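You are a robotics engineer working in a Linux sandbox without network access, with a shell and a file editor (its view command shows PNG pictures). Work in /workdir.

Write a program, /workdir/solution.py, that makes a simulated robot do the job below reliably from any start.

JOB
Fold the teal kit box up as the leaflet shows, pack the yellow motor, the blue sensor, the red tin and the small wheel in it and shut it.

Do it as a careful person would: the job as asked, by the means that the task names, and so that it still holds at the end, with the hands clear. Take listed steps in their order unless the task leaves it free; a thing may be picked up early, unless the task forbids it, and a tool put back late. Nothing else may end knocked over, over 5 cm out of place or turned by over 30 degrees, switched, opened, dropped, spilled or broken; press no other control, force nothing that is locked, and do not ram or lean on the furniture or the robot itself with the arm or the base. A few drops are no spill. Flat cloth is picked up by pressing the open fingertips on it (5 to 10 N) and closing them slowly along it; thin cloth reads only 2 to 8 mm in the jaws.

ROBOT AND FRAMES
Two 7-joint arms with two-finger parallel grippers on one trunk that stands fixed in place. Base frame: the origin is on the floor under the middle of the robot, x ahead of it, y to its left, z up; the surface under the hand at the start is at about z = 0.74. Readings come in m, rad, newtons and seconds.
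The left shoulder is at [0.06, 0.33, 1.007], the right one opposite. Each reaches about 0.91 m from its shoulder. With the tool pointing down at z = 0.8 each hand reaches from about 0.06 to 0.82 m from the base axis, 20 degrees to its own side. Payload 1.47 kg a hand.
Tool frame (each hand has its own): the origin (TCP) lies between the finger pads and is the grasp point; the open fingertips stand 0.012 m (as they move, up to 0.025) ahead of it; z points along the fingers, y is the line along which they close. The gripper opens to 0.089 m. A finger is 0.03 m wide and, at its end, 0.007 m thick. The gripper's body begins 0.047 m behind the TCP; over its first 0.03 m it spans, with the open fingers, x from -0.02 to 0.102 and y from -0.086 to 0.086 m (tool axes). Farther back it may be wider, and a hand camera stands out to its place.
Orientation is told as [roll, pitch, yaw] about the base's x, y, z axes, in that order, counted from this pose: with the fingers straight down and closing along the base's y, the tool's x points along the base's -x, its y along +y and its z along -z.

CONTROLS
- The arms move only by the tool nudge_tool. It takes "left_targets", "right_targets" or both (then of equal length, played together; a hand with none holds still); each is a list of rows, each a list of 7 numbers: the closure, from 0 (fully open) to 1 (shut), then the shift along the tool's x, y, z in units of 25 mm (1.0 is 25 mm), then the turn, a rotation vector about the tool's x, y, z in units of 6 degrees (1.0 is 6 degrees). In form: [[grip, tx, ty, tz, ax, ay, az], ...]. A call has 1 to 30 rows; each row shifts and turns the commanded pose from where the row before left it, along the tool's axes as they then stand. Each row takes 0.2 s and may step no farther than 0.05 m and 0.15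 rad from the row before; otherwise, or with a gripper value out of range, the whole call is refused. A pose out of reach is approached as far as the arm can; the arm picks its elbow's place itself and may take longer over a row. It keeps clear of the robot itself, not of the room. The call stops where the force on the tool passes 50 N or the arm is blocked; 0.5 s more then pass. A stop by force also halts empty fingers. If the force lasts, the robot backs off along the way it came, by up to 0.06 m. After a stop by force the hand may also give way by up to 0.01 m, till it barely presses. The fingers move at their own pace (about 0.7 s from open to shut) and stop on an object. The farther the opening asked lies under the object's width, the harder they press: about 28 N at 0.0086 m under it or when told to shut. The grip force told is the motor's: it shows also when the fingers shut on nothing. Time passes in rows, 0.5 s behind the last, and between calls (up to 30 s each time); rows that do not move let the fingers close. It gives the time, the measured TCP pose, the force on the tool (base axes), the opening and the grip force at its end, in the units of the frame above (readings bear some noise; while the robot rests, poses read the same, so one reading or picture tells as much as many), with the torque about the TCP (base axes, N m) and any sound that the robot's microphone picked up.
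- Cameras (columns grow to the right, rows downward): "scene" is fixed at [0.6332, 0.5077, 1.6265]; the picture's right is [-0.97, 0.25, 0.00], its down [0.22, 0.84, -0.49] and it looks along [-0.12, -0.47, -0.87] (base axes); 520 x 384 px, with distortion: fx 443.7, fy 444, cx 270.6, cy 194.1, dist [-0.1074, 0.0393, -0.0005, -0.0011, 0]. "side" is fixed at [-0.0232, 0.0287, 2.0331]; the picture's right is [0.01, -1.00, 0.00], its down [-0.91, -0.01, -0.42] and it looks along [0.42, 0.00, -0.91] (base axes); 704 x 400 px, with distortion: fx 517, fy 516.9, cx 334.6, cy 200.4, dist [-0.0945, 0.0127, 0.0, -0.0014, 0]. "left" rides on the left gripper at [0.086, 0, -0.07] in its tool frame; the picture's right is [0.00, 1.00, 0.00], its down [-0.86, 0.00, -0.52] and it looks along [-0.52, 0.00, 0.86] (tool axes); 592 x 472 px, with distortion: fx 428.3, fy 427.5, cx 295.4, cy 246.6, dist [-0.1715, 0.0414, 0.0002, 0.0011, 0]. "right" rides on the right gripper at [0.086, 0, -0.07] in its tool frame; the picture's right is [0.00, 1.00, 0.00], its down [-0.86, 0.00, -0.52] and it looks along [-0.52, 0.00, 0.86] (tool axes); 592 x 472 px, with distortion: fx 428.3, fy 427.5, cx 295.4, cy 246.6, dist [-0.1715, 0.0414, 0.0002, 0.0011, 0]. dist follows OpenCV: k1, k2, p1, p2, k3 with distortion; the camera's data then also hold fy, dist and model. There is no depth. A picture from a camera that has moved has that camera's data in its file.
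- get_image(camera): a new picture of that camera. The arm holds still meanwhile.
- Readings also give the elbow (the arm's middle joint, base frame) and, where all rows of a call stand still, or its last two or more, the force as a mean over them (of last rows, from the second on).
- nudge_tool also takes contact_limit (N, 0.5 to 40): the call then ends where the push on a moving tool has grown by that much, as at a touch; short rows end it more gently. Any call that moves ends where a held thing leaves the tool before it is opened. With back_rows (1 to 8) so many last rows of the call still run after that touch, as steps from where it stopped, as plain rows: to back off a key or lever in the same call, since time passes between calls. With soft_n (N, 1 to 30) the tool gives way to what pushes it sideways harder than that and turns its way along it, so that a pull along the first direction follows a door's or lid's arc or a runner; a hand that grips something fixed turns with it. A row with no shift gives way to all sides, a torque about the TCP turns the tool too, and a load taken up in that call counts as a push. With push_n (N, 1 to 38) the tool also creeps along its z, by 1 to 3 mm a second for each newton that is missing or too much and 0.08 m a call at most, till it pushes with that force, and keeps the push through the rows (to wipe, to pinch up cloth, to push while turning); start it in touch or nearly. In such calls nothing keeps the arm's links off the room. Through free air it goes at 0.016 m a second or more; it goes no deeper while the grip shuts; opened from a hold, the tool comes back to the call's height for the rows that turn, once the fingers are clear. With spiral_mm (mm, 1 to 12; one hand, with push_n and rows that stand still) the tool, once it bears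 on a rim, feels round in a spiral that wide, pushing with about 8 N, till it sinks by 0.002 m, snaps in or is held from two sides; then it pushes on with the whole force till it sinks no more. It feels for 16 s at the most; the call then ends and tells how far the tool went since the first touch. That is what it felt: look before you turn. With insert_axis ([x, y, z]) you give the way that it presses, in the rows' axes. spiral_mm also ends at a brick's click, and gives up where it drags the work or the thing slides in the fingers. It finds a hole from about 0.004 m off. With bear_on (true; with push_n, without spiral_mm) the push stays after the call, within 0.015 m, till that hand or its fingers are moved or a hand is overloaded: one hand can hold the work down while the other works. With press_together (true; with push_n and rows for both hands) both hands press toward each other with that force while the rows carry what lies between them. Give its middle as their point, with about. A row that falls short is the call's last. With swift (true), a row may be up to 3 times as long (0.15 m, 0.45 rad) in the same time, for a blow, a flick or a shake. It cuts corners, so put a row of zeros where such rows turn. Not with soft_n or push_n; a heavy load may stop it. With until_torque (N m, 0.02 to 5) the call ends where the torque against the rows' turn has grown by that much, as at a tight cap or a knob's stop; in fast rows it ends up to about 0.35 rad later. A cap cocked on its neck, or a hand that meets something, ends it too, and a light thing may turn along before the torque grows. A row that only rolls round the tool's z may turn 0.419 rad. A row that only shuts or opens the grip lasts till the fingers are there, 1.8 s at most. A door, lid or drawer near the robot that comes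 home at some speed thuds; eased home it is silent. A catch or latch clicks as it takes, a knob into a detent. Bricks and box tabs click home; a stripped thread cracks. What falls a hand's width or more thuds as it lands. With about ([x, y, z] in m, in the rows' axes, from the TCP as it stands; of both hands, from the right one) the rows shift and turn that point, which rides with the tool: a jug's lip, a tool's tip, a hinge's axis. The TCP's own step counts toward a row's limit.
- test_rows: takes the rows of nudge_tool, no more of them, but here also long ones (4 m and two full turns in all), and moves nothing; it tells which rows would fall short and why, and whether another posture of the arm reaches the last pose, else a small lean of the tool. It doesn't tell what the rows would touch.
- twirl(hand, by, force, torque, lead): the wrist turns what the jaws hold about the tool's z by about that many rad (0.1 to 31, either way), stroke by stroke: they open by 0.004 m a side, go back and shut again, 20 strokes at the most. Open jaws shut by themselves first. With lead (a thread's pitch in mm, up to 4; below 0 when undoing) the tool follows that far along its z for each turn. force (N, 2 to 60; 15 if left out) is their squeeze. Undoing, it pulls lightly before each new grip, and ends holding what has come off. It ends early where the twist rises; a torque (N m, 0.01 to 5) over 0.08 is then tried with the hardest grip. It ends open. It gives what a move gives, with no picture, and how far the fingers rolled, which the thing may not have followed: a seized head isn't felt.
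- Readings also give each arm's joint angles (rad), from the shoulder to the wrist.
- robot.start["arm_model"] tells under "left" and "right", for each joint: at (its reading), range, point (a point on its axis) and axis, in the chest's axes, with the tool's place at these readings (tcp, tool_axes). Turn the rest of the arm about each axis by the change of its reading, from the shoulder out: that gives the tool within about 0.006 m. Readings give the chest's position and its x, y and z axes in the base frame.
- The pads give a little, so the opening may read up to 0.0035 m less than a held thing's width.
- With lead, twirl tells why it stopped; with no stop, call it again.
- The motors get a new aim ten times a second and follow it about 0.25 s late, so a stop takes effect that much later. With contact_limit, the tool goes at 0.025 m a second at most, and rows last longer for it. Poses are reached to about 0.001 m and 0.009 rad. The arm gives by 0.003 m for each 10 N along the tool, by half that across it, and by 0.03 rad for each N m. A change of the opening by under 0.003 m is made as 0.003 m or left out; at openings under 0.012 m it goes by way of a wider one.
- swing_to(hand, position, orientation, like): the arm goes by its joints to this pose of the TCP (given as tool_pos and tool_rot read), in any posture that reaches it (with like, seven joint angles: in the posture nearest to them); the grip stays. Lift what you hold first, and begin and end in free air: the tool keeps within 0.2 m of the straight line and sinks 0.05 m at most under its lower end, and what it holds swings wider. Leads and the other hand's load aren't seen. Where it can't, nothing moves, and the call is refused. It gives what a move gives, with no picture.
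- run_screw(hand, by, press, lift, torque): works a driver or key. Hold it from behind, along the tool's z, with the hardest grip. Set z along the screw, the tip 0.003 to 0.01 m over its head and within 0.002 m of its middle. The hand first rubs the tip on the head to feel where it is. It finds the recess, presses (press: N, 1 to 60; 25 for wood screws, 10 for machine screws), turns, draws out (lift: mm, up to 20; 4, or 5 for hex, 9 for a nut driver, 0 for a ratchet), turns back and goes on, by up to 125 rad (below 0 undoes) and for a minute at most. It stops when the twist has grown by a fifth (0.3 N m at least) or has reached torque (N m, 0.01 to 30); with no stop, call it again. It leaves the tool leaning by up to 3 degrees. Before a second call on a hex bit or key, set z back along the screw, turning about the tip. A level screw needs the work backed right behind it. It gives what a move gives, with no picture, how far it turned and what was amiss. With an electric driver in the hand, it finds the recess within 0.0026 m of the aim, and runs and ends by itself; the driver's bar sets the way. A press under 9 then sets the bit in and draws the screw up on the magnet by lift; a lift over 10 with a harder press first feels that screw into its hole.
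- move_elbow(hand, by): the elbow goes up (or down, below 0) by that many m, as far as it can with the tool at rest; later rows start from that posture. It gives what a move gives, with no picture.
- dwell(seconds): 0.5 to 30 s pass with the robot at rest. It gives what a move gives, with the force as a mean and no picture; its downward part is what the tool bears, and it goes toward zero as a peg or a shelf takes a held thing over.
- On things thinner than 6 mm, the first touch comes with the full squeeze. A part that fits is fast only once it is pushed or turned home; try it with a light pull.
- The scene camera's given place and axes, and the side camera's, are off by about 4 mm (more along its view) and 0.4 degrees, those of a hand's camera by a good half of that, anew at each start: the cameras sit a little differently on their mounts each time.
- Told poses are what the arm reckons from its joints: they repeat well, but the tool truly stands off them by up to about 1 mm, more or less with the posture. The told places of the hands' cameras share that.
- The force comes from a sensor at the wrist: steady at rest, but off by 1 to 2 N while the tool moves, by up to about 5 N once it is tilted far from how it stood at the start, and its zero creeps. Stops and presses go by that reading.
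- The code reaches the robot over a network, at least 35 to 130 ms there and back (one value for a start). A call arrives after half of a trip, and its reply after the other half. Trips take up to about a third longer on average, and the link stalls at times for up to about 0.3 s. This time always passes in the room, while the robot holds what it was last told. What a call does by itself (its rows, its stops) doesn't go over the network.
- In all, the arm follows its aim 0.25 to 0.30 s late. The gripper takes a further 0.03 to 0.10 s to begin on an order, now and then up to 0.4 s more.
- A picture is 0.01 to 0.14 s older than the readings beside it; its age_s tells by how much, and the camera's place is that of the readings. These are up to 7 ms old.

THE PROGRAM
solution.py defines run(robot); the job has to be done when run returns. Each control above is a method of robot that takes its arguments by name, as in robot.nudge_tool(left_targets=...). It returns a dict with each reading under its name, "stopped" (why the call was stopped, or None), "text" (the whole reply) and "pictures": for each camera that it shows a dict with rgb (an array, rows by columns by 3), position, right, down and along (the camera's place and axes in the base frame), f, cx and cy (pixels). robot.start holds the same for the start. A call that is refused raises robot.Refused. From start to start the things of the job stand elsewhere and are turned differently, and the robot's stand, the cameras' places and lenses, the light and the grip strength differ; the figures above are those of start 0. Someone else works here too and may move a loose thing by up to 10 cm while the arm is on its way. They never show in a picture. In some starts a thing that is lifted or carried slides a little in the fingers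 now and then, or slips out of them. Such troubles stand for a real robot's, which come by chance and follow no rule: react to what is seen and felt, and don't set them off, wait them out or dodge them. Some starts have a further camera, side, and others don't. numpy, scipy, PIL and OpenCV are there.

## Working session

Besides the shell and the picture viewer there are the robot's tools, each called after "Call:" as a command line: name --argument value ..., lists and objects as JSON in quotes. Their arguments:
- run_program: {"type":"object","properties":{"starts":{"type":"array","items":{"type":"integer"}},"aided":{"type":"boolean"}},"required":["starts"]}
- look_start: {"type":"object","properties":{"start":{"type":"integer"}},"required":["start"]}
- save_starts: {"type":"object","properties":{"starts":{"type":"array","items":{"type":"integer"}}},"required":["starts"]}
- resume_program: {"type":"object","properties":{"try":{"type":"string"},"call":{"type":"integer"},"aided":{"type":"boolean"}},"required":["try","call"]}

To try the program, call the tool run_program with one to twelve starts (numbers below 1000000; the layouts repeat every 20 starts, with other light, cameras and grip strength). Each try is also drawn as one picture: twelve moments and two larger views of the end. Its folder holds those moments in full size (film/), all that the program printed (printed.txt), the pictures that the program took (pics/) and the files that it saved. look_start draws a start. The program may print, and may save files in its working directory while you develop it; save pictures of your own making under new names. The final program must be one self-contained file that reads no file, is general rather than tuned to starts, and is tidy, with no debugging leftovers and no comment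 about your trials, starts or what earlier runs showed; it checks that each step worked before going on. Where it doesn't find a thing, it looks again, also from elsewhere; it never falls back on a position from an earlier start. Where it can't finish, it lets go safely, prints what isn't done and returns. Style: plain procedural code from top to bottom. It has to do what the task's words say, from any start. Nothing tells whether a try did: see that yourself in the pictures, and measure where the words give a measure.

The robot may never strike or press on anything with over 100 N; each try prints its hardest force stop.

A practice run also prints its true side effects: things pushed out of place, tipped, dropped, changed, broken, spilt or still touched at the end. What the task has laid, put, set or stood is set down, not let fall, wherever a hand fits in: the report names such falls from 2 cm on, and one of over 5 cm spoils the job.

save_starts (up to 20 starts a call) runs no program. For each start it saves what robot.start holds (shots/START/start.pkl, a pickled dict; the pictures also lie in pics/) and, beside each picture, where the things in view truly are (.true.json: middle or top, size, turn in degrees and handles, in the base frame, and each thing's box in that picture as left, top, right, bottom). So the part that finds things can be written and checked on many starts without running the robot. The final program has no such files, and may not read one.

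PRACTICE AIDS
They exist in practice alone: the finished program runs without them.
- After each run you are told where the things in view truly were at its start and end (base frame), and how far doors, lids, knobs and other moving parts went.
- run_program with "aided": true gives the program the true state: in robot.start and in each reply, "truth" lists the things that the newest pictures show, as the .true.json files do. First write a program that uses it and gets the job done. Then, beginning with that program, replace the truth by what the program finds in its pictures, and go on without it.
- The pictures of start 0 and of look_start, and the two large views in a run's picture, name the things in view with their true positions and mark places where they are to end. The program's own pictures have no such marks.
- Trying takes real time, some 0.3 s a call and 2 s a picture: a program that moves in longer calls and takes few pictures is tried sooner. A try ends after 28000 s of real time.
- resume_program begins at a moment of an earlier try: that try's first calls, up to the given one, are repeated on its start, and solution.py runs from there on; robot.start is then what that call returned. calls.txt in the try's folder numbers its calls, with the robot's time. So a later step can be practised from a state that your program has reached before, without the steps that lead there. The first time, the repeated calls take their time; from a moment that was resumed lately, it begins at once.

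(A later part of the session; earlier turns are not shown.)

```bash
cd /workdir && ls -la . dev src runs && cat dev/lib1.py
```

```text
.:
total 44
drwxr-xr-x  8 agent agent 4096 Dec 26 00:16 .
drwxr-xr-x 22 root  root  4096 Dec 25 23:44 ..
drwxr-xr-x  2 agent agent 4096 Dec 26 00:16 dev
drwxr-xr-x  2 agent agent 4096 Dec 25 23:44 pics
drwxr-xr-x 16 agent agent 4096 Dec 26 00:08 runs
drwxr-xr-x 22 agent agent 4096 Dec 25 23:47 shots
-rw-r--r--  1 agent agent 5808 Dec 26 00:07 solution.py
drwxr-xr-x  2 agent agent 4096 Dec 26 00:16 src
drwxr-xr-x  3 agent agent 4096 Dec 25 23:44 start0

dev:
total 13552
drwxr-xr-x 2 agent agent    4096 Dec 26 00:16 .
drwxr-xr-x 8 agent agent    4096 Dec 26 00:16 ..
-rw-r--r-- 1 agent agent 2074536 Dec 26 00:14 a.png
-rw-r--r-- 1 agent agent 4910965 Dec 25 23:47 all_scene.png
-rw-r--r-- 1 agent agent 3512427 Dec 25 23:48 b.png
-rw-r--r-- 1 agent agent 1781318 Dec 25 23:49 b0.png
-rw-r--r-- 1 agent agent 1559153 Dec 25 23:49 b2.png
-rw-r--r-- 1 agent agent     668 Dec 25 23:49 cam.py
-rw-r--r-- 1 agent agent    1178 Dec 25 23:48 lib0.py
-rw-r--r-- 1 agent agent    4593 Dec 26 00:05 lib1.py
-rw-r--r-- 1 agent agent     808 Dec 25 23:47 summ.py
-rw-r--r-- 1 agent agent    1463 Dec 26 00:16 vt.py

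runs:
total 64
drwxr-xr-x 16 agent agent 4096 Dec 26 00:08 .
drwxr-xr-x  8 agent agent 4096 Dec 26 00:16 ..
drwxr-xr-x  4 agent agent 4096 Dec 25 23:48 002_start0
drwxr-xr-x  4 agent agent 4096 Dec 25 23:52 003_start0
drwxr-xr-x  4 agent agent 4096 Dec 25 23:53 004_start0
drwxr-xr-x  4 agent agent 4096 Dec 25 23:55 005_start0
drwxr-xr-x  4 agent agent 4096 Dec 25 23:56 006_start0
drwxr-xr-x  4 agent agent 4096 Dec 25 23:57 007_start0
drwxr-xr-x  4 agent agent 4096 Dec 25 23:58 008_start0
drwxr-xr-x  4 agent agent 4096 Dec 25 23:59 009_start0
drwxr-xr-x  4 agent agent 4096 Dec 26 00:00 010_start0
drwxr-xr-x  4 agent agent 4096 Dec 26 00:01 011_start0
drwxr-xr-x  4 agent agent 4096 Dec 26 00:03 012_start0
drwxr-xr-x  4 agent agent 4096 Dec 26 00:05 013_start0
drwxr-xr-x  4 agent agent 4096 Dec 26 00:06 014_start0
drwxr-xr-x  4 agent agent 4096 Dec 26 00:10 015_start0

src:
total 24
drwxr-xr-x 2 agent agent 4096 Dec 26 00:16 .
drwxr-xr-x 8 agent agent 4096 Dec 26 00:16 ..
-rw-r--r-- 1 agent agent 3662 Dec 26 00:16 a_model.py
-rw-r--r-- 1 agent agent 8251 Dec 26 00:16 b_vision.py
import numpy as np, cv2, pickle, time
from scipy.spatial.transform import Rotation as Rot
np.set_printoptions(precision=1,suppress=True,linewidth=200)
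R0=np.diag([-1.,1.,-1.])
def rpyR(r): return Rot.from_euler('xyz',r).as_matrix()@R0
def Rz(d): return Rot.from_euler('z',d,degrees=True).as_matrix()
def Rx(d): return Rot.from_euler('x',d,degrees=True).as_matrix()
def Ry(d): return Rot.from_euler('y',d,degrees=True).as_matrix()
def sin(d): return np.sin(np.radians(d))
def cos(d): return np.cos(np.radians(d))
class S: pass
L,R_='left','right'
def init(robot):
    S.robot=robot; S.last=robot.start; S.T={}
    S.grip={h:float(np.clip(1-S.last[h+'_opening']/0.0888,0,1)) for h in(L,R_)}
    S.cmd={h:meas(h) for h in (L,R_)}
    upd(robot.start)
def upd(r):
    for t in r.get('truth') or []: S.T[t['name'].replace('teal kit box ','')]=t
def setbox(look=False):
    if look: pic('side')
    b=S.T['teal kit box']; S.o=np.array([b['centre'][0],b['centre'][1],0.74])*1000
    S.B=Rz(b['yaw']-180)
def W(p): return S.o+S.B@np.array(p,float)
def inB(p): return S.B.T@(np.array(p)-S.o)
def meas(h): return np.array(S.last[h+'_tool_pos'])*1000, rpyR(S.last[h+'_tool_rot'])
def tipz(w):
    return -150+59.1+61+np.sqrt(55**2-(w/2+26-35)**2)
def tip(w,x=0,y=0): return np.array([x,y,tipz(w)])
def send(h,rows,**kw):
    S.last=S.robot.nudge_tool(**{h+'_targets':rows},**kw); upd(S.last)
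    for l in S.last['text'].split('\n'):
        if not any(l.startswith(k) for k in('t:','left_','right_','chest','truth')) and 'joints allow' not in l and 'as much as was asked' not in l: print('   |',l[:200])
    return S.last
def path(h,pts,pt=(0,0,0),w=None,step=40,ang=8,**kw):
    """pts: (position, rotation) in box frame of tool point pt"""
    if w is not None: S.grip[h]=float(np.clip(1-w/88.8,0,1))
    pt=np.array(pt,float); p0,Ra=S.cmd[h]; q0=p0+Ra@pt; seq=[(p0,Ra)]
    for q,R in pts:
        q=W(q); R=S.B@R
        rv=Rot.from_matrix(Ra.T@R).as_rotvec()
        n=max(1,int(np.ceil(max((np.linalg.norm(q-q0))/step,np.degrees(np.linalg.norm(rv))/ang)-1e-6)))
        for i in range(1,n+1):
            Ri=Ra@Rot.from_rotvec(rv*i/n).as_matrix(); seq.append((q0+(q-q0)*i/n-Ri@pt,Ri))
        q0,Ra=q,R
    for k in range(0,len(seq)-1,30):
        part=seq[k:k+31]
        rows=[[S.grip[h]]+list(A.T@(b-a)/25)+list(Rot.from_matrix(A.T@B).as_rotvec()/np.radians(6)) for (a,A),(b,B) in zip(part,part[1:])]
        send(h,rows,**kw); S.cmd[h]=part[-1]
        if S.last['stopped']:
            m,M=meas(h); best=None
            for (a,A),(b,B) in zip(part,part[1:]):
                d=b-a; s=np.clip((m-a)@d/max(d@d,1e-9),0,1); e=np.linalg.norm(a+s*d-m)
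                if best is None or e<best[0]: best=(e,a+s*d,A@Rot.from_rotvec(s*Rot.from_matrix(A.T@B).as_rotvec()).as_matrix())
            S.cmd[h]=best[1:] if 'row\'s line' in S.last['text'] else (m,M)
            return True
    return False
def go(h,q,R,pt=(0,0,0),**kw): return path(h,[(q,R)],pt,**kw)
def cur(h,pt=(0,0,0)):
    p,R=S.cmd[h]; return inB(p+R@np.array(pt,float)),S.B.T@R
def act(h,pt=(0,0,0)):
    p,R=meas(h); return inB(p+R@np.array(pt,float))
def by(h,d,**kw):
    q,R=cur(h); return go(h,q+d,R,**kw)
def grip(h,w):
    S.grip[h]=float(np.clip(1-w/88.8,0,1)); send(h,[[S.grip[h],0,0,0,0,0,0]])
def swing(h,q,R,pt=(0,0,0),like=None):
    kw={} if like is None else {'like':like}
    R=S.B@R; p=W(q)-R@np.array(pt,float)
    S.last=S.robot.swing_to(hand=h,position=list(map(float,p/1000)),orientation=list(map(float,Rot.from_matrix(R@R0.T).as_euler('xyz'))),**kw); upd(S.last); S.cmd[h]=(p,R)
def pic(c):
    r=S.robot.get_image(camera=c); upd(r); return r['pictures'][c]
def F(h): return S.B.T@np.array(S.last[h+'_contact_force'])
def show(tag,h=None,pt=(0,0,0)):
    s=tag
    if h: s+=' %s p=%s F=%s o=%.1f'%(h[0],act(h,pt),F(h),1000*S.last[h+'_opening'])
    b=S.T['teal kit box']
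    s+=' box=%s,%g,%g '%(np.round(inB(np.array(b['centre'])*1000)),b['yaw'],b['tilt'])
    s+=' '.join('%s=%g'%(''.join(w[0] for w in n.split()),t['now']) for n,t in S.T.items() if abs(t.get('now',0))>0.9)
    print(s)
DL=Rz(-90)@R0   # camera toward +Y, tool y = +X
DR=Rz(90)@R0    # camera toward -Y, tool y = -X
def press(h,N,pt):
    sh=np.array([60,330 if h==L else -330,0]); d=sh-meas(h)[0]; d[2]=0; d/=np.linalg.norm(d)
    R=S.cmd[h][1]; ax=d*0.47+[0,0,-1]
    send(h,[[S.grip[h],0,0,0,0,0,0]]*6,push_n=N,bear_on=True,insert_axis=list(R.T@ax/np.linalg.norm(ax))); show('hold',h,pt)
def J(h): return np.round(S.last[h+'_joint angles'],2).tolist()
def unpress(h,up=20):
    S.cmd[h]=meas(h); by(h,[0,0,up],step=10); S.cmd[h]=meas(h)
```

```bash
cd /workdir && cat src/a_model.py src/b_vision.py && cat dev/vt.py && cat solution.py | tail -80
```

```text
"""Fold the teal kit box as its leaflet shows, pack the four parts in it and shut it.

Lengths are in mm and angles in degrees.  The box frame has its origin on the table under the middle
of the box's floor; X points to the side wall far from the robot, Y to the front wall and Z up.
"""
import cv2
import numpy as np
from scipy.optimize import least_squares
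from scipy.spatial.transform import Rotation

LEFT, RIGHT = "left", "right"
HANDS = (LEFT, RIGHT)
FAR, NEAR = 1, -1

state = {}


class Unfinished(Exception):
    """A step failed in spite of its retries."""


# ---------------------------------------------------------------- geometry

def sin(angle):
    return np.sin(np.radians(angle))


def cos(angle):
    return np.cos(np.radians(angle))


def vec(*values):
    return np.array(values, float)


def turn(axis, angle):
    """Rotation matrix about a unit axis."""
    return Rotation.from_rotvec(np.asarray(axis, float) * np.radians(angle)).as_matrix()


X, Y, Z = np.eye(3)
CARD = 2.6
SIDE_X, FRONT_Y, BACK_Y, LID_Y, FLAP_Y, WING_X = 94.0, 81.6, -81.6, -134.7, -287.5, 89.5
RIM_Y, INNER_Y = 135.7, 141.2


def mirrored(half):
    return half + [(-x, y) for x, y in reversed(half)]


def blank_panels():
    """The flat blank: name -> (parent, point on the crease, direction away from it, outline)."""
    panels = {
        "floor": (None, (0, 0), (0, 0), mirrored([(SIDE_X, BACK_Y), (SIDE_X, FRONT_Y)])),
        "front": ("floor", (0, FRONT_Y), (0, 1), mirrored([(96.3, FRONT_Y), (96.3, RIM_Y)])),
        "rim": ("front", (0, RIM_Y), (0, 1), mirrored([(91.7, RIM_Y), (91.7, INNER_Y)])),
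        "inner": ("rim", (0, INNER_Y), (0, 1), mirrored(
            [(91.7, INNER_Y), (88.5, 194), (69.5, 194), (67, 197), (36.5, 197), (34, 194)])),
        "back": ("floor", (0, BACK_Y), (0, -1), mirrored([(94.3, LID_Y), (94.3, BACK_Y)])),
        "lid": ("back", (0, LID_Y), (0, -1), mirrored([(90.5, FLAP_Y), (90.5, LID_Y)])),
        "flap": ("lid", (0, FLAP_Y), (0, -1), mirrored([(73.3, -332), (84.7, FLAP_Y)])),
    }
    for s, end in ((FAR, "far"), (NEAR, "near")):
        for name, parent, crease, away, outline in (
            ("side", "floor", (SIDE_X, 0), (1, 0),
             [(SIDE_X, -78), (147.3, -78), (147.3, 79), (SIDE_X, 79)]),
            ("front ear", end + " side", (0, 79), (0, 1),
             [(97.5, 79), (145.5, 79), (145.5, 119), (135.5, 139), (97.5, 139)]),
            ("back ear", end + " side", (0, -78), (0, -1),
             [(97.5, -78), (145.5, -78), (145.5, -117), (135.5, -137.3), (97.5, -137.3)]),
            ("wing", "lid", (WING_X, 0), (1, 0),
             [(WING_X, -140.3), (98, -142), (109, -147.5), (120, -160), (128.5, -174), (135, -189),
              (135, -263), (WING_X, -280)]),
        ):
            panels[end + " " + name] = (parent, (s * crease[0], crease[1]), (s * away[0], away[1]),
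                                        [(s * x, y) for x, y in outline])
    return panels


PANELS = blank_panels()


def panel_frames(folds):
    """For each panel the turn and shift that take it from the flat blank to its folded place."""
    frames = {"floor": (np.eye(3), np.zeros(3))}
    for name, (parent, crease, away, _) in PANELS.items():
        if parent:
            rot, shift = frames[parent]
            pivot = vec(*crease, CARD / 2)
            fold = turn((away[1], -away[0], 0), folds.get(name, 0))
            frames[name] = (rot @ fold, shift + rot @ (pivot - fold @ pivot))
    return frames


def box_axes(box=None):
    """Turn and origin of the box frame in the base frame."""
    box = box or state["box"]
    return turn(Z, box["yaw"]), vec(box["x"], box["y"], state["table"])


# ---------------------------------------------------------------- pictures

def prepare(picture):
    """A picture freed of lens distortion, with its camera and its colour masks."""
    lens = np.array([[picture["f"], 0, picture["cx"]],
                     [0, picture.get("fy", picture["f"]), picture["cy"]], [0, 0, 1]])
    dist = np.array(picture.get("dist", np.zeros(5)), float)
    rgb = cv2.undistort(np.ascontiguousarray(picture["rgb"]), lens, dist)
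    r, g, b = cv2.split(cv2.GaussianBlur(rgb.astype(np.float32), (0, 0), 0.8) + 1)
    teal = (g > 1.25 * r) & (b > 0.65 * g) & (b < 1.45 * g) & (g > r + 10)
    wood = (r > 1.03 * g) & (r < 1.6 * g) & (g > 1.08 * b) & (g < 2.2 * b) & (r > 40)
    speck = np.ones((3, 3), np.uint8)
    return {"rgb": (r, g, b), "lens": lens, "place": 1000 * np.array(picture["position"], float),
            "axes": np.array([picture["right"], picture["down"], picture["along"]], float),
            "teal": cv2.morphologyEx(teal.astype(np.uint8), cv2.MORPH_OPEN, speck),
            "wood": cv2.morphologyEx(wood.astype(np.uint8), cv2.MORPH_OPEN, speck)}


def project(view, points):
    local = (points - view["place"]) @ view["axes"].T
    local[..., 2] = np.maximum(local[..., 2], 1)
    return (local / local[..., 2:]) @ view["lens"][:2].T


def sample(image, pixels):
    """Values of an image at these pixels; zero outside it."""
    grid = np.clip(pixels, -9, 9999).astype(np.float32).reshape(-1, pixels.shape[-2], 2)
    values = cv2.remap(image.astype(np.float32), grid, None, cv2.INTER_LINEAR)
    return values.reshape(pixels.shape[:-1])


MAP_X, MAP_Y = (50, 950), (-700, 650)


def from_above(view, image, cell, height=0):
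    """An image laid out on a level plane: rows run along the base's x, columns along its y."""
    x, y = np.meshgrid(np.arange(*MAP_X, cell), np.arange(*MAP_Y, cell), indexing="ij")
    return sample(image, project(view, np.dstack([x, y, np.full(x.shape, state["table"] + height)])))


def search_blank(views, cell=4):
    """Rough place of the flat blank, and the share of it that was seen."""
    teal = sum(from_above(v, v["teal"], cell) for v in views)
    wood = sum(from_above(v, v["wood"], cell) for v in views)
    evidence = ((teal - wood) / np.maximum(teal + wood, 1)).astype(np.float32)
    half = 360 // cell
    evidence = cv2.copyMakeBorder(evidence, half, half, half, half, cv2.BORDER_CONSTANT)
    best = (-1, None)
    for yaw in range(-180, 180, 4):
        shape = np.zeros((2 * half + 1, 2 * half + 1), np.uint8)
        for *_, outline in PANELS.values():
            corners = np.array(outline) @ turn(Z, yaw)[:2, :2].T / cell + half
            cv2.fillPoly(shape, [np.round(corners[:, ::-1]).astype(np.int32)], 1)
        margin = cv2.dilate(shape, np.ones((9, 9), np.uint8)) - shape
        pattern = shape.astype(np.float32) - margin
        _, score, _, (col, row) = cv2.minMaxLoc(cv2.matchTemplate(evidence, pattern, cv2.TM_CCORR))
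        score /= shape.sum() + margin.sum()
        if score > best[0]:
            best = (score, {"x": MAP_X[0] + row * cell, "y": MAP_Y[0] + col * cell, "yaw": yaw})
    return best[1], best[0]


def outline_points(step=6):
    """Points along the edges of both faces of every panel, each with a neighbour on its edge."""
    points = {}
    for name, (*_, outline) in PANELS.items():
        rows = []
        for a, b in zip(np.array(outline), np.roll(outline, -1, 0)):
            length = np.linalg.norm(b - a)
            count = int(length // step)
            for along in (np.arange(count) + 0.5) / max(count, 1):
                at = a + (b - a) * along
                rows += [[(*at, z), (*(at + (b - a) / length), z)] for z in (0, CARD)]
        points[name] = np.array(rows)
    return points


OUTLINES = outline_points()


def place_model(box, points):
    """Base-frame places of points given on the panels of the flat blank."""
    rot, origin = box_axes(box)
    frames = panel_frames(box)
    return [(points[name] @ frames[name][0].T + frames[name][1]) @ rot.T + origin for name in points]


def draw_model(view, box):
    """The mask that the box would cover in a view."""
    corners = {name: np.array([[(*c, 0), (*c, CARD)] for c in panel[3]]) for name, panel in PANELS.items()}
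    mask = np.zeros(view["teal"].shape, np.uint8)
    for panel in place_model(box, corners):
        pixels = np.round(np.clip(project(view, panel), -9999, 9999) * 16).astype(np.int32)
        faces = [pixels[:, 0], pixels[:, 1]] + list(np.concatenate([pixels, np.roll(pixels, -1, 0)[:, ::-1]], 1))
        for face in faces:
            cv2.fillPoly(mask, [np.ascontiguousarray(face)], 1, shift=4)
    return mask


def match_edges(view, box, reach):
    """For the model's silhouette points: their numbers, normals and the card's edge seen along these."""
    pixels = project(view, np.concatenate(place_model(box, OUTLINES)))
    at, tangent = pixels[:, 0], pixels[:, 1] - pixels[:, 0]
    normal = tangent[:, ::-1] * [1, -1] / (np.linalg.norm(tangent, axis=1, keepdims=True) + 1e-9)
    mask = draw_model(view, box)
    normal *= np.sign(sample(mask, at - 2 * normal) - sample(mask, at + 2 * normal))[:, None]
    size = view["teal"].shape[::-1]
    clear = (sample(mask, at + 1.6 * normal) < 0.3) & (sample(mask, at + 7 * normal) < 0.1)
    other_face = at.reshape(-1, 2, 2)[:, ::-1].reshape(-1, 2)
    outermost = np.sum((at - other_face) * normal, 1) > 0
    index = np.flatnonzero(clear & outermost & np.all((at > 6) & (at < np.subtract(size, 6)), 1))
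    if len(index) == 0:
        return index, np.zeros((0, 2)), np.zeros((0, 2))
    at, normal = at[index], normal[index]
    steps = np.arange(-reach - 4, reach + 4.1, 0.5)
    line = at[:, None] + steps[:, None] * normal[:, None]
    r, g, _ = view["rgb"]
    teal, wood, redness = sample(view["teal"], line), sample(view["wood"], line), sample(r - g, line)
    crossing = (teal[:, :-16] > 0.5) & (wood[:, 16:] > 0.5)
    slope = (redness[:, 9:-7] - redness[:, 7:-9]) * crossing
    peak = np.argmax(slope * (1 - 0.5 * np.abs(steps[8:-8]) / reach), 1)
    weight = np.maximum(slope, 0) * (np.abs(np.arange(slope.shape[1]) - peak[:, None]) <= 3)
    offset = weight @ steps[8:-8] / (weight.sum(1) + 1e-9)
    seen = slope.max(1) > 2
    return index[seen], normal[seen], (at + offset[:, None] * normal)[seen]


def fit_box(views, box, free):
    """Fit the model to the card's edges.  free: name -> how far that value may be off.

    Returns the fitted box and the number of edge points that agree with it."""
    names, spread = list(free), np.array(list(free.values()), float)
    first = np.array([box.get(name, 0) for name in names], float)
    values = first

    def misfit(trial):
        points = np.concatenate(place_model({**box, **dict(zip(names, trial))}, OUTLINES))[:, 0]
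        errors = [np.sum((project(view, points[index]) - seen) * normal, 1)
                  for view, (index, normal, seen) in zip(views, matches)]
        return np.concatenate(errors + [2 * (trial - first) / spread])

    for reach in (24, 16, 10, 6, 4):
        matches = [match_edges(view, {**box, **dict(zip(names, values))}, reach) for view in views]
        values = least_squares(misfit, values, loss="cauchy", f_scale=reach / 4, x_scale=spread,
                               max_nfev=8).x
    agreeing = int(np.sum(np.abs(misfit(values)[:-len(names)]) < 2.5))
    return {**box, **dict(zip(names, map(float, values)))}, agreeing


def find_table_edge(views, cell=3):
    """The base x of the table's near edge, or None."""
    votes = []
    for view in views:
        wood = from_above(view, view["wood"], cell)
        light = from_above(view, view["rgb"][1], cell)
        known = from_above(view, np.maximum(view["wood"], view["teal"]), cell)
        inside = from_above(view, cv2.erode((view["rgb"][1] > 2).astype(np.uint8), np.ones((5, 5))), cell)
        step = (wood[4:] > 0.5) & (wood[2:-2] > 0.5) & (known[1:-3] <= 0.5) & (known[:-4] < 0.5) \
            & (inside[:-4] > 0.9) & (light[:-4] < 0.8 * light[4:])
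        votes.append(step.sum(1))
    votes = np.convolve(np.sum(votes, 0), np.ones(3), "same")
    votes[(500 - MAP_X[0]) // cell:] = 0
    return MAP_X[0] + cell * (np.argmax(votes) + 1.5) if votes.max() > 40 else None

import pickle,json,time
exec(open('src/a_model.py').read()+open('src/b_vision.py').read())
state['table']=740
def truth(i):
    T={}
    import glob
    for f in glob.glob(f'shots/{i}/pics/*.true.json'):
        for t in json.load(open(f))['things']: T[t['name'].replace('teal kit box ','')]=t
    return T
def truebox(T):
    A=[];B=[]
    for n,t in T.items():
        k={'back wall':(0,-81.6),'front wall':(0,81.6),'lid':(0,-134.7),'lid flap':(0,-287.5),'inner wall':(0,141.2)}.get(n)
        if k: A.append(k); B.append(np.array(t['pivot'][:2])*1000)
    A.append((0,0)); B.append(np.array(T['teal kit box']['centre'][:2])*1000)
    A=np.array(A,float);B=np.array(B); a=A-A.mean(0); b=B-B.mean(0)
    yaw=np.degrees(np.arctan2((a[:,0]*b[:,1]-a[:,1]*b[:,0]).sum(),(a*b).sum()))
    o=B.mean(0)-turn(Z,yaw)[:2,:2]@A.mean(0); return np.array([*o,yaw])
if __name__=='__main__':
  np.set_printoptions(precision=1,suppress=True)
  for i in range(20):
    s=pickle.load(open(f'shots/{i}/start.pkl','rb')); t0=time.time()
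    V={c:prepare(p) for c,p in s['pictures'].items()}
    vs=[V[c] for c in('scene','left','right')]
    b,sc=search_blank(vs); tb=truebox(truth(i)); t1=time.time()
    f=lambda b:np.array([b['x'],b['y'],b['yaw']])-tb
    b1,n1=fit_box([V['scene']],b,dict(x=20,y=20,yaw=5)); b2,n2=fit_box([V['right']],b,dict(x=20,y=20,yaw=5))
    print(i,'%.2f'%sc,f(b),f(b1),n1,f(b2),n2,[find_table_edge([V[c]]) for c in V],'%.1f %.1f'%(t1-t0,time.time()-t1))
    pt=np.array(pt,float); p0,Ra=S.cmd[h]; q0=p0+Ra@pt; seq=[(p0,Ra)]
    for q,R in pts:
        q=W(q); R=S.B@R
        rv=Rot.from_matrix(Ra.T@R).as_rotvec()
        n=max(1,int(np.ceil(max((np.linalg.norm(q-q0))/step,np.degrees(np.linalg.norm(rv))/ang)-1e-6)))
        for i in range(1,n+1):
            Ri=Ra@Rot.from_rotvec(rv*i/n).as_matrix(); seq.append((q0+(q-q0)*i/n-Ri@pt,Ri))
        q0,Ra=q,R
    for k in range(0,len(seq)-1,30):
        part=seq[k:k+31]
        rows=[[S.grip[h]]+list(A.T@(b-a)/25)+list(Rot.from_matrix(A.T@B).as_rotvec()/np.radians(6)) for (a,A),(b,B) in zip(part,part[1:])]
        send(h,rows,**kw); S.cmd[h]=part[-1]
        if S.last['stopped']:
            m,M=meas(h); best=None
            for (a,A),(b,B) in zip(part,part[1:]):
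                d=b-a; s=np.clip((m-a)@d/max(d@d,1e-9),0,1); e=np.linalg.norm(a+s*d-m)
                if best is None or e<best[0]: best=(e,a+s*d,A@Rot.from_rotvec(s*Rot.from_matrix(A.T@B).as_rotvec()).as_matrix())
            S.cmd[h]=best[1:] if 'row\'s line' in S.last['text'] else (m,M)
            return True
    return False
def go(h,q,R,pt=(0,0,0),**kw): return path(h,[(q,R)],pt,**kw)
def cur(h,pt=(0,0,0)):
    p,R=S.cmd[h]; return inB(p+R@np.array(pt,float)),S.B.T@R
def act(h,pt=(0,0,0)):
    p,R=meas(h); return inB(p+R@np.array(pt,float))
def by(h,d,**kw):
    q,R=cur(h); return go(h,q+d,R,**kw)
def grip(h,w):
    S.grip[h]=float(np.clip(1-w/88.8,0,1)); send(h,[[S.grip[h],0,0,0,0,0,0]])
def swing(h,q,R,pt=(0,0,0),like=None):
    kw={} if like is None else {'like':like}
    R=S.B@R; p=W(q)-R@np.array(pt,float)
    S.last=S.robot.swing_to(hand=h,position=list(map(float,p/1000)),orientation=list(map(float,Rot.from_matrix(R@R0.T).as_euler('xyz'))),**kw); upd(S.last); S.cmd[h]=(p,R)
def pic(c):
    r=S.robot.get_image(camera=c); upd(r); return r['pictures'][c]
def F(h): return S.B.T@np.array(S.last[h+'_contact_force'])
def show(tag,h=None,pt=(0,0,0)):
    s=tag
    if h: s+=' %s p=%s F=%s o=%.1f'%(h[0],act(h,pt),F(h),1000*S.last[h+'_opening'])
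    b=S.T['teal kit box']
    s+=' box=%s,%g,%g '%(np.round(inB(np.array(b['centre'])*1000)),b['yaw'],b['tilt'])
    s+=' '.join('%s=%g'%(''.join(w[0] for w in n.split()),t['now']) for n,t in S.T.items() if abs(t.get('now',0))>0.9)
    print(s)
DL=Rz(-90)@R0   # camera toward +Y, tool y = +X
DR=Rz(90)@R0    # camera toward -Y, tool y = -X
def press(h,N,pt):
    sh=np.array([60,330 if h==L else -330,0]); d=sh-meas(h)[0]; d[2]=0; d/=np.linalg.norm(d)
    R=S.cmd[h][1]; ax=d*0.47+[0,0,-1]
    send(h,[[S.grip[h],0,0,0,0,0,0]]*6,push_n=N,bear_on=True,insert_axis=list(R.T@ax/np.linalg.norm(ax))); show('hold',h,pt)
def J(h): return np.round(S.last[h+'_joint angles'],2).tolist()
def unpress(h,up=20):
    S.cmd[h]=meas(h); by(h,[0,0,up],step=10); S.cmd[h]=meas(h)
def run(robot):
    init(robot); setbox(True); show('start')
    Y=50; w=88.8
    Rl=Rx(-10)@Ry(-25)@DL; pl=tip(w,y=-w/2)
    r=44
    arc=lambda a:[-94-r*cos(a),Y,1.3+r*sin(a)]
    a0=135
    for hold in (0,0,0,30,30):
        path(L,[(arc(a),Rl) for a in np.linspace(a0,136,9)],pl,step=8); show('at',L,pl)
        if hold: upd(robot.dwell(seconds=hold)); S.last=robot.dwell(seconds=1); show('held',L,pl)
        a0=50
        path(L,[(arc(a),Rl) for a in np.linspace(135,a0,9)],pl,step=8); show('   rel')
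    upd(robot.dwell(seconds=30)); show('wait')
    # front ear: push from outside
    s=S.T['right side']['now']
    def ear(a,r,h):
        u=np.array([-cos(s),0,sin(s)]); n=np.array([sin(s),0,cos(s)])
        return np.array([-94,79.8,1.3])+u*h+r*(cos(a)*np.array([0,1,0])+sin(a)*n)
    by(L,[-20,0,60])
    Rl=Rx(-10)@DL; pl=tip(0)
    path(L,[(ear(-30,50,90),Rl),(ear(-30,50,25),Rl)],pl,w=0); pic('side')
    a0=-30
    for a1 in (45,90,120,135,150):
        path(L,[(ear(a,42,25),Rl) for a in np.linspace(a0,a1,9)],pl,step=8); show('%d'%a1,L,pl)
        a0=a1-90
        path(L,[(ear(a,42,25),Rl) for a in np.linspace(a1,max(a0,-30),9)],pl,step=8); show('   rel')
        a0=max(a0,-30)
    pic('side')
```

View /workdir/start0/pics/000_scene.png

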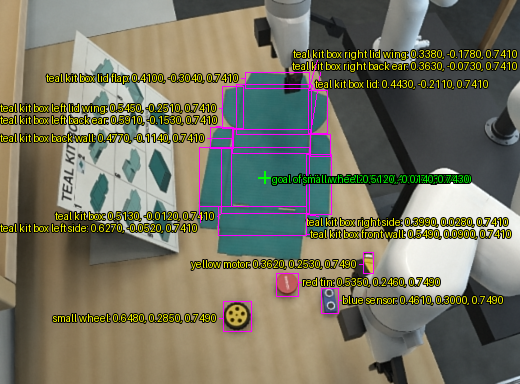

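```bash
cd /workdir && ls runs/002_start0/pics runs/003_start0/pics runs/014_start0/ runs/014_start0/film pics | head -60; cat runs/014_start0/calls.txt | cut -c1-150 | head -40; cat runs/014_start0/printed.txt | tail -40; nproc; free -g
```

```text
pics:

runs/002_start0/pics:
000_left.json
000_left.png
000_right.json
000_right.png
000_scene.json
000_scene.png
000_side.json
000_side.png
002_right.json
002_right.png
004_right.json
004_right.png
007_right.json
007_right.png
009_right.json
009_right.png
011_right.json
011_right.png
015_right.json
015_right.png
017_right.json
017_right.png
020_right.json
020_right.png

runs/003_start0/pics:
000_left.json
000_left.png
000_right.json
000_right.png
000_scene.json
000_scene.png
000_side.json
000_side.png
032_left.json
032_left.png
036_side.json
036_side.png
037_left.json
037_left.png
045_side.json
045_side.png
046_left.json
046_left.png

runs/014_start0/:
calls.txt
film
film.png
pics
printed.txt
solution.py

runs/014_start0/film:
00_0s.png
01_9s.png
02_16s.png
1 3.4 s nudge_tool
2 9.1 s swing_to
3 10.3 s nudge_tool
4 12.2 s nudge_tool
5 14.0 s nudge_tool
6 16.2 s nudge_tool
7 16.3 s get_image
8 18.3 s nudge_tool
9 20.4 s nudge_tool
10 23.8 s nudge_tool
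11 26.4 s nudge_tool
12 28.3 s nudge_tool
13 30.6 s nudge_tool
14 33.0 s nudge_tool
15 35.4 s nudge_tool
16 37.8 s nudge_tool
17 40.2 s nudge_tool
18 42.5 s nudge_tool
19 44.9 s nudge_tool
20 47.3 s nudge_tool
21 49.6 s nudge_tool
22 52.0 s nudge_tool
23 54.4 s nudge_tool
24 56.8 s nudge_tool
25 59.2 s nudge_tool
26 61.5 s nudge_tool
27 82.1 s dwell
28 82.2 s get_image
hold r p=[ 30.1 -29.7   2.2] F=[-0.6  1.9 32.3] o=0.0 box=[0. 0. 1.],161,0 
x l p=[-146.3   20.6    0.2] F=[-13.1   1.5   5.9] o=89.2 box=[0. 0. 1.],161,0 
up l p=[-125.5   20.9   40.2] F=[-14.8   1.7  11.3] o=89.2 box=[ 1. -1.  1.],160,0 rs=49.6
rel l p=[-152.2   20.4   21.7] F=[ 0.1 -0.2  0.2] o=88.8 box=[ 1. -1.  1.],160,0 rs=21
in l p=[-140.4   50.3   12.1] F=[-0.2  0.   0.4] o=88.8 box=[ 1. -1.  1.],160,0 rs=21
[-1.79, -0.3, 2.57, 2.44, 1.75, 0.09, 0.39]
60 l p=[-117.    50.5   39.2] F=[-3.1 -0.4 -2.2] o=88.8 box=[ 1. -1.  1.],160,0 rs=60.2
   rel box=[ 1. -1.  1.],160,0 rs=28.1
90 l p=[-95.4  50.1  46.2] F=[-3.6 -0.3  0.7] o=88.8 box=[ 1. -1.  1.],160,0 rs=86.6
   rel box=[ 1. -1.  1.],160,0 rs=42.1
110 l p=[-80.   50.1  43.8] F=[-3.1 -0.6  2.3] o=88.8 box=[ 1. -1.  1.],160,0 rs=106.4
   rel box=[ 1. -1.  1.],160,0 rs=57.8
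125 l p=[-69.1  50.3  38.5] F=[-2.5 -0.7  2. ] o=88.8 box=[ 1. -1.  1.],160,0 rs=123.7
   rel box=[ 1. -1.  1.],160,0 rs=69.8
135 l p=[-63.4  50.3  33.7] F=[-2.2 -0.2  3.4] o=88.8 box=[ 1. -1.  1.],160,0 rs=134.1
   rel box=[ 1. -1.  1.],160,0 rs=78.9
145 l p=[-61.7  50.4  28.9] F=[-8.4 -0.5  8.2] o=89.7 box=[ 1. -1.  1.],160,0 rbe=-8.3 rs=139.8 rfe=-8.4
   rel box=[ 1. -1.  1.],160,0 rs=87.6
155 l p=[-61.1  49.7  23.8] F=[-14.4  -0.9  14.5] o=90.0 box=[ 1. -1.  1.],160,0 rbe=-19.1 rs=144.6 rfe=-19.2
   rel box=[ 1. -1.  1.],160,0 rbe=-9.5 rs=96.8 rfe=-9.5
wait box=[ 1. -1.  1.],160,0 rbe=-9.5 rs=96.5 rfe=-9.5
[-1.75, -0.32, 2.44, 2.37, 1.26, 0.18, 0.82]
2
               total        used        free      shared  buff/cache   available
Mem:               3           0           3           0           0           3
Swap:              0           0           0
```

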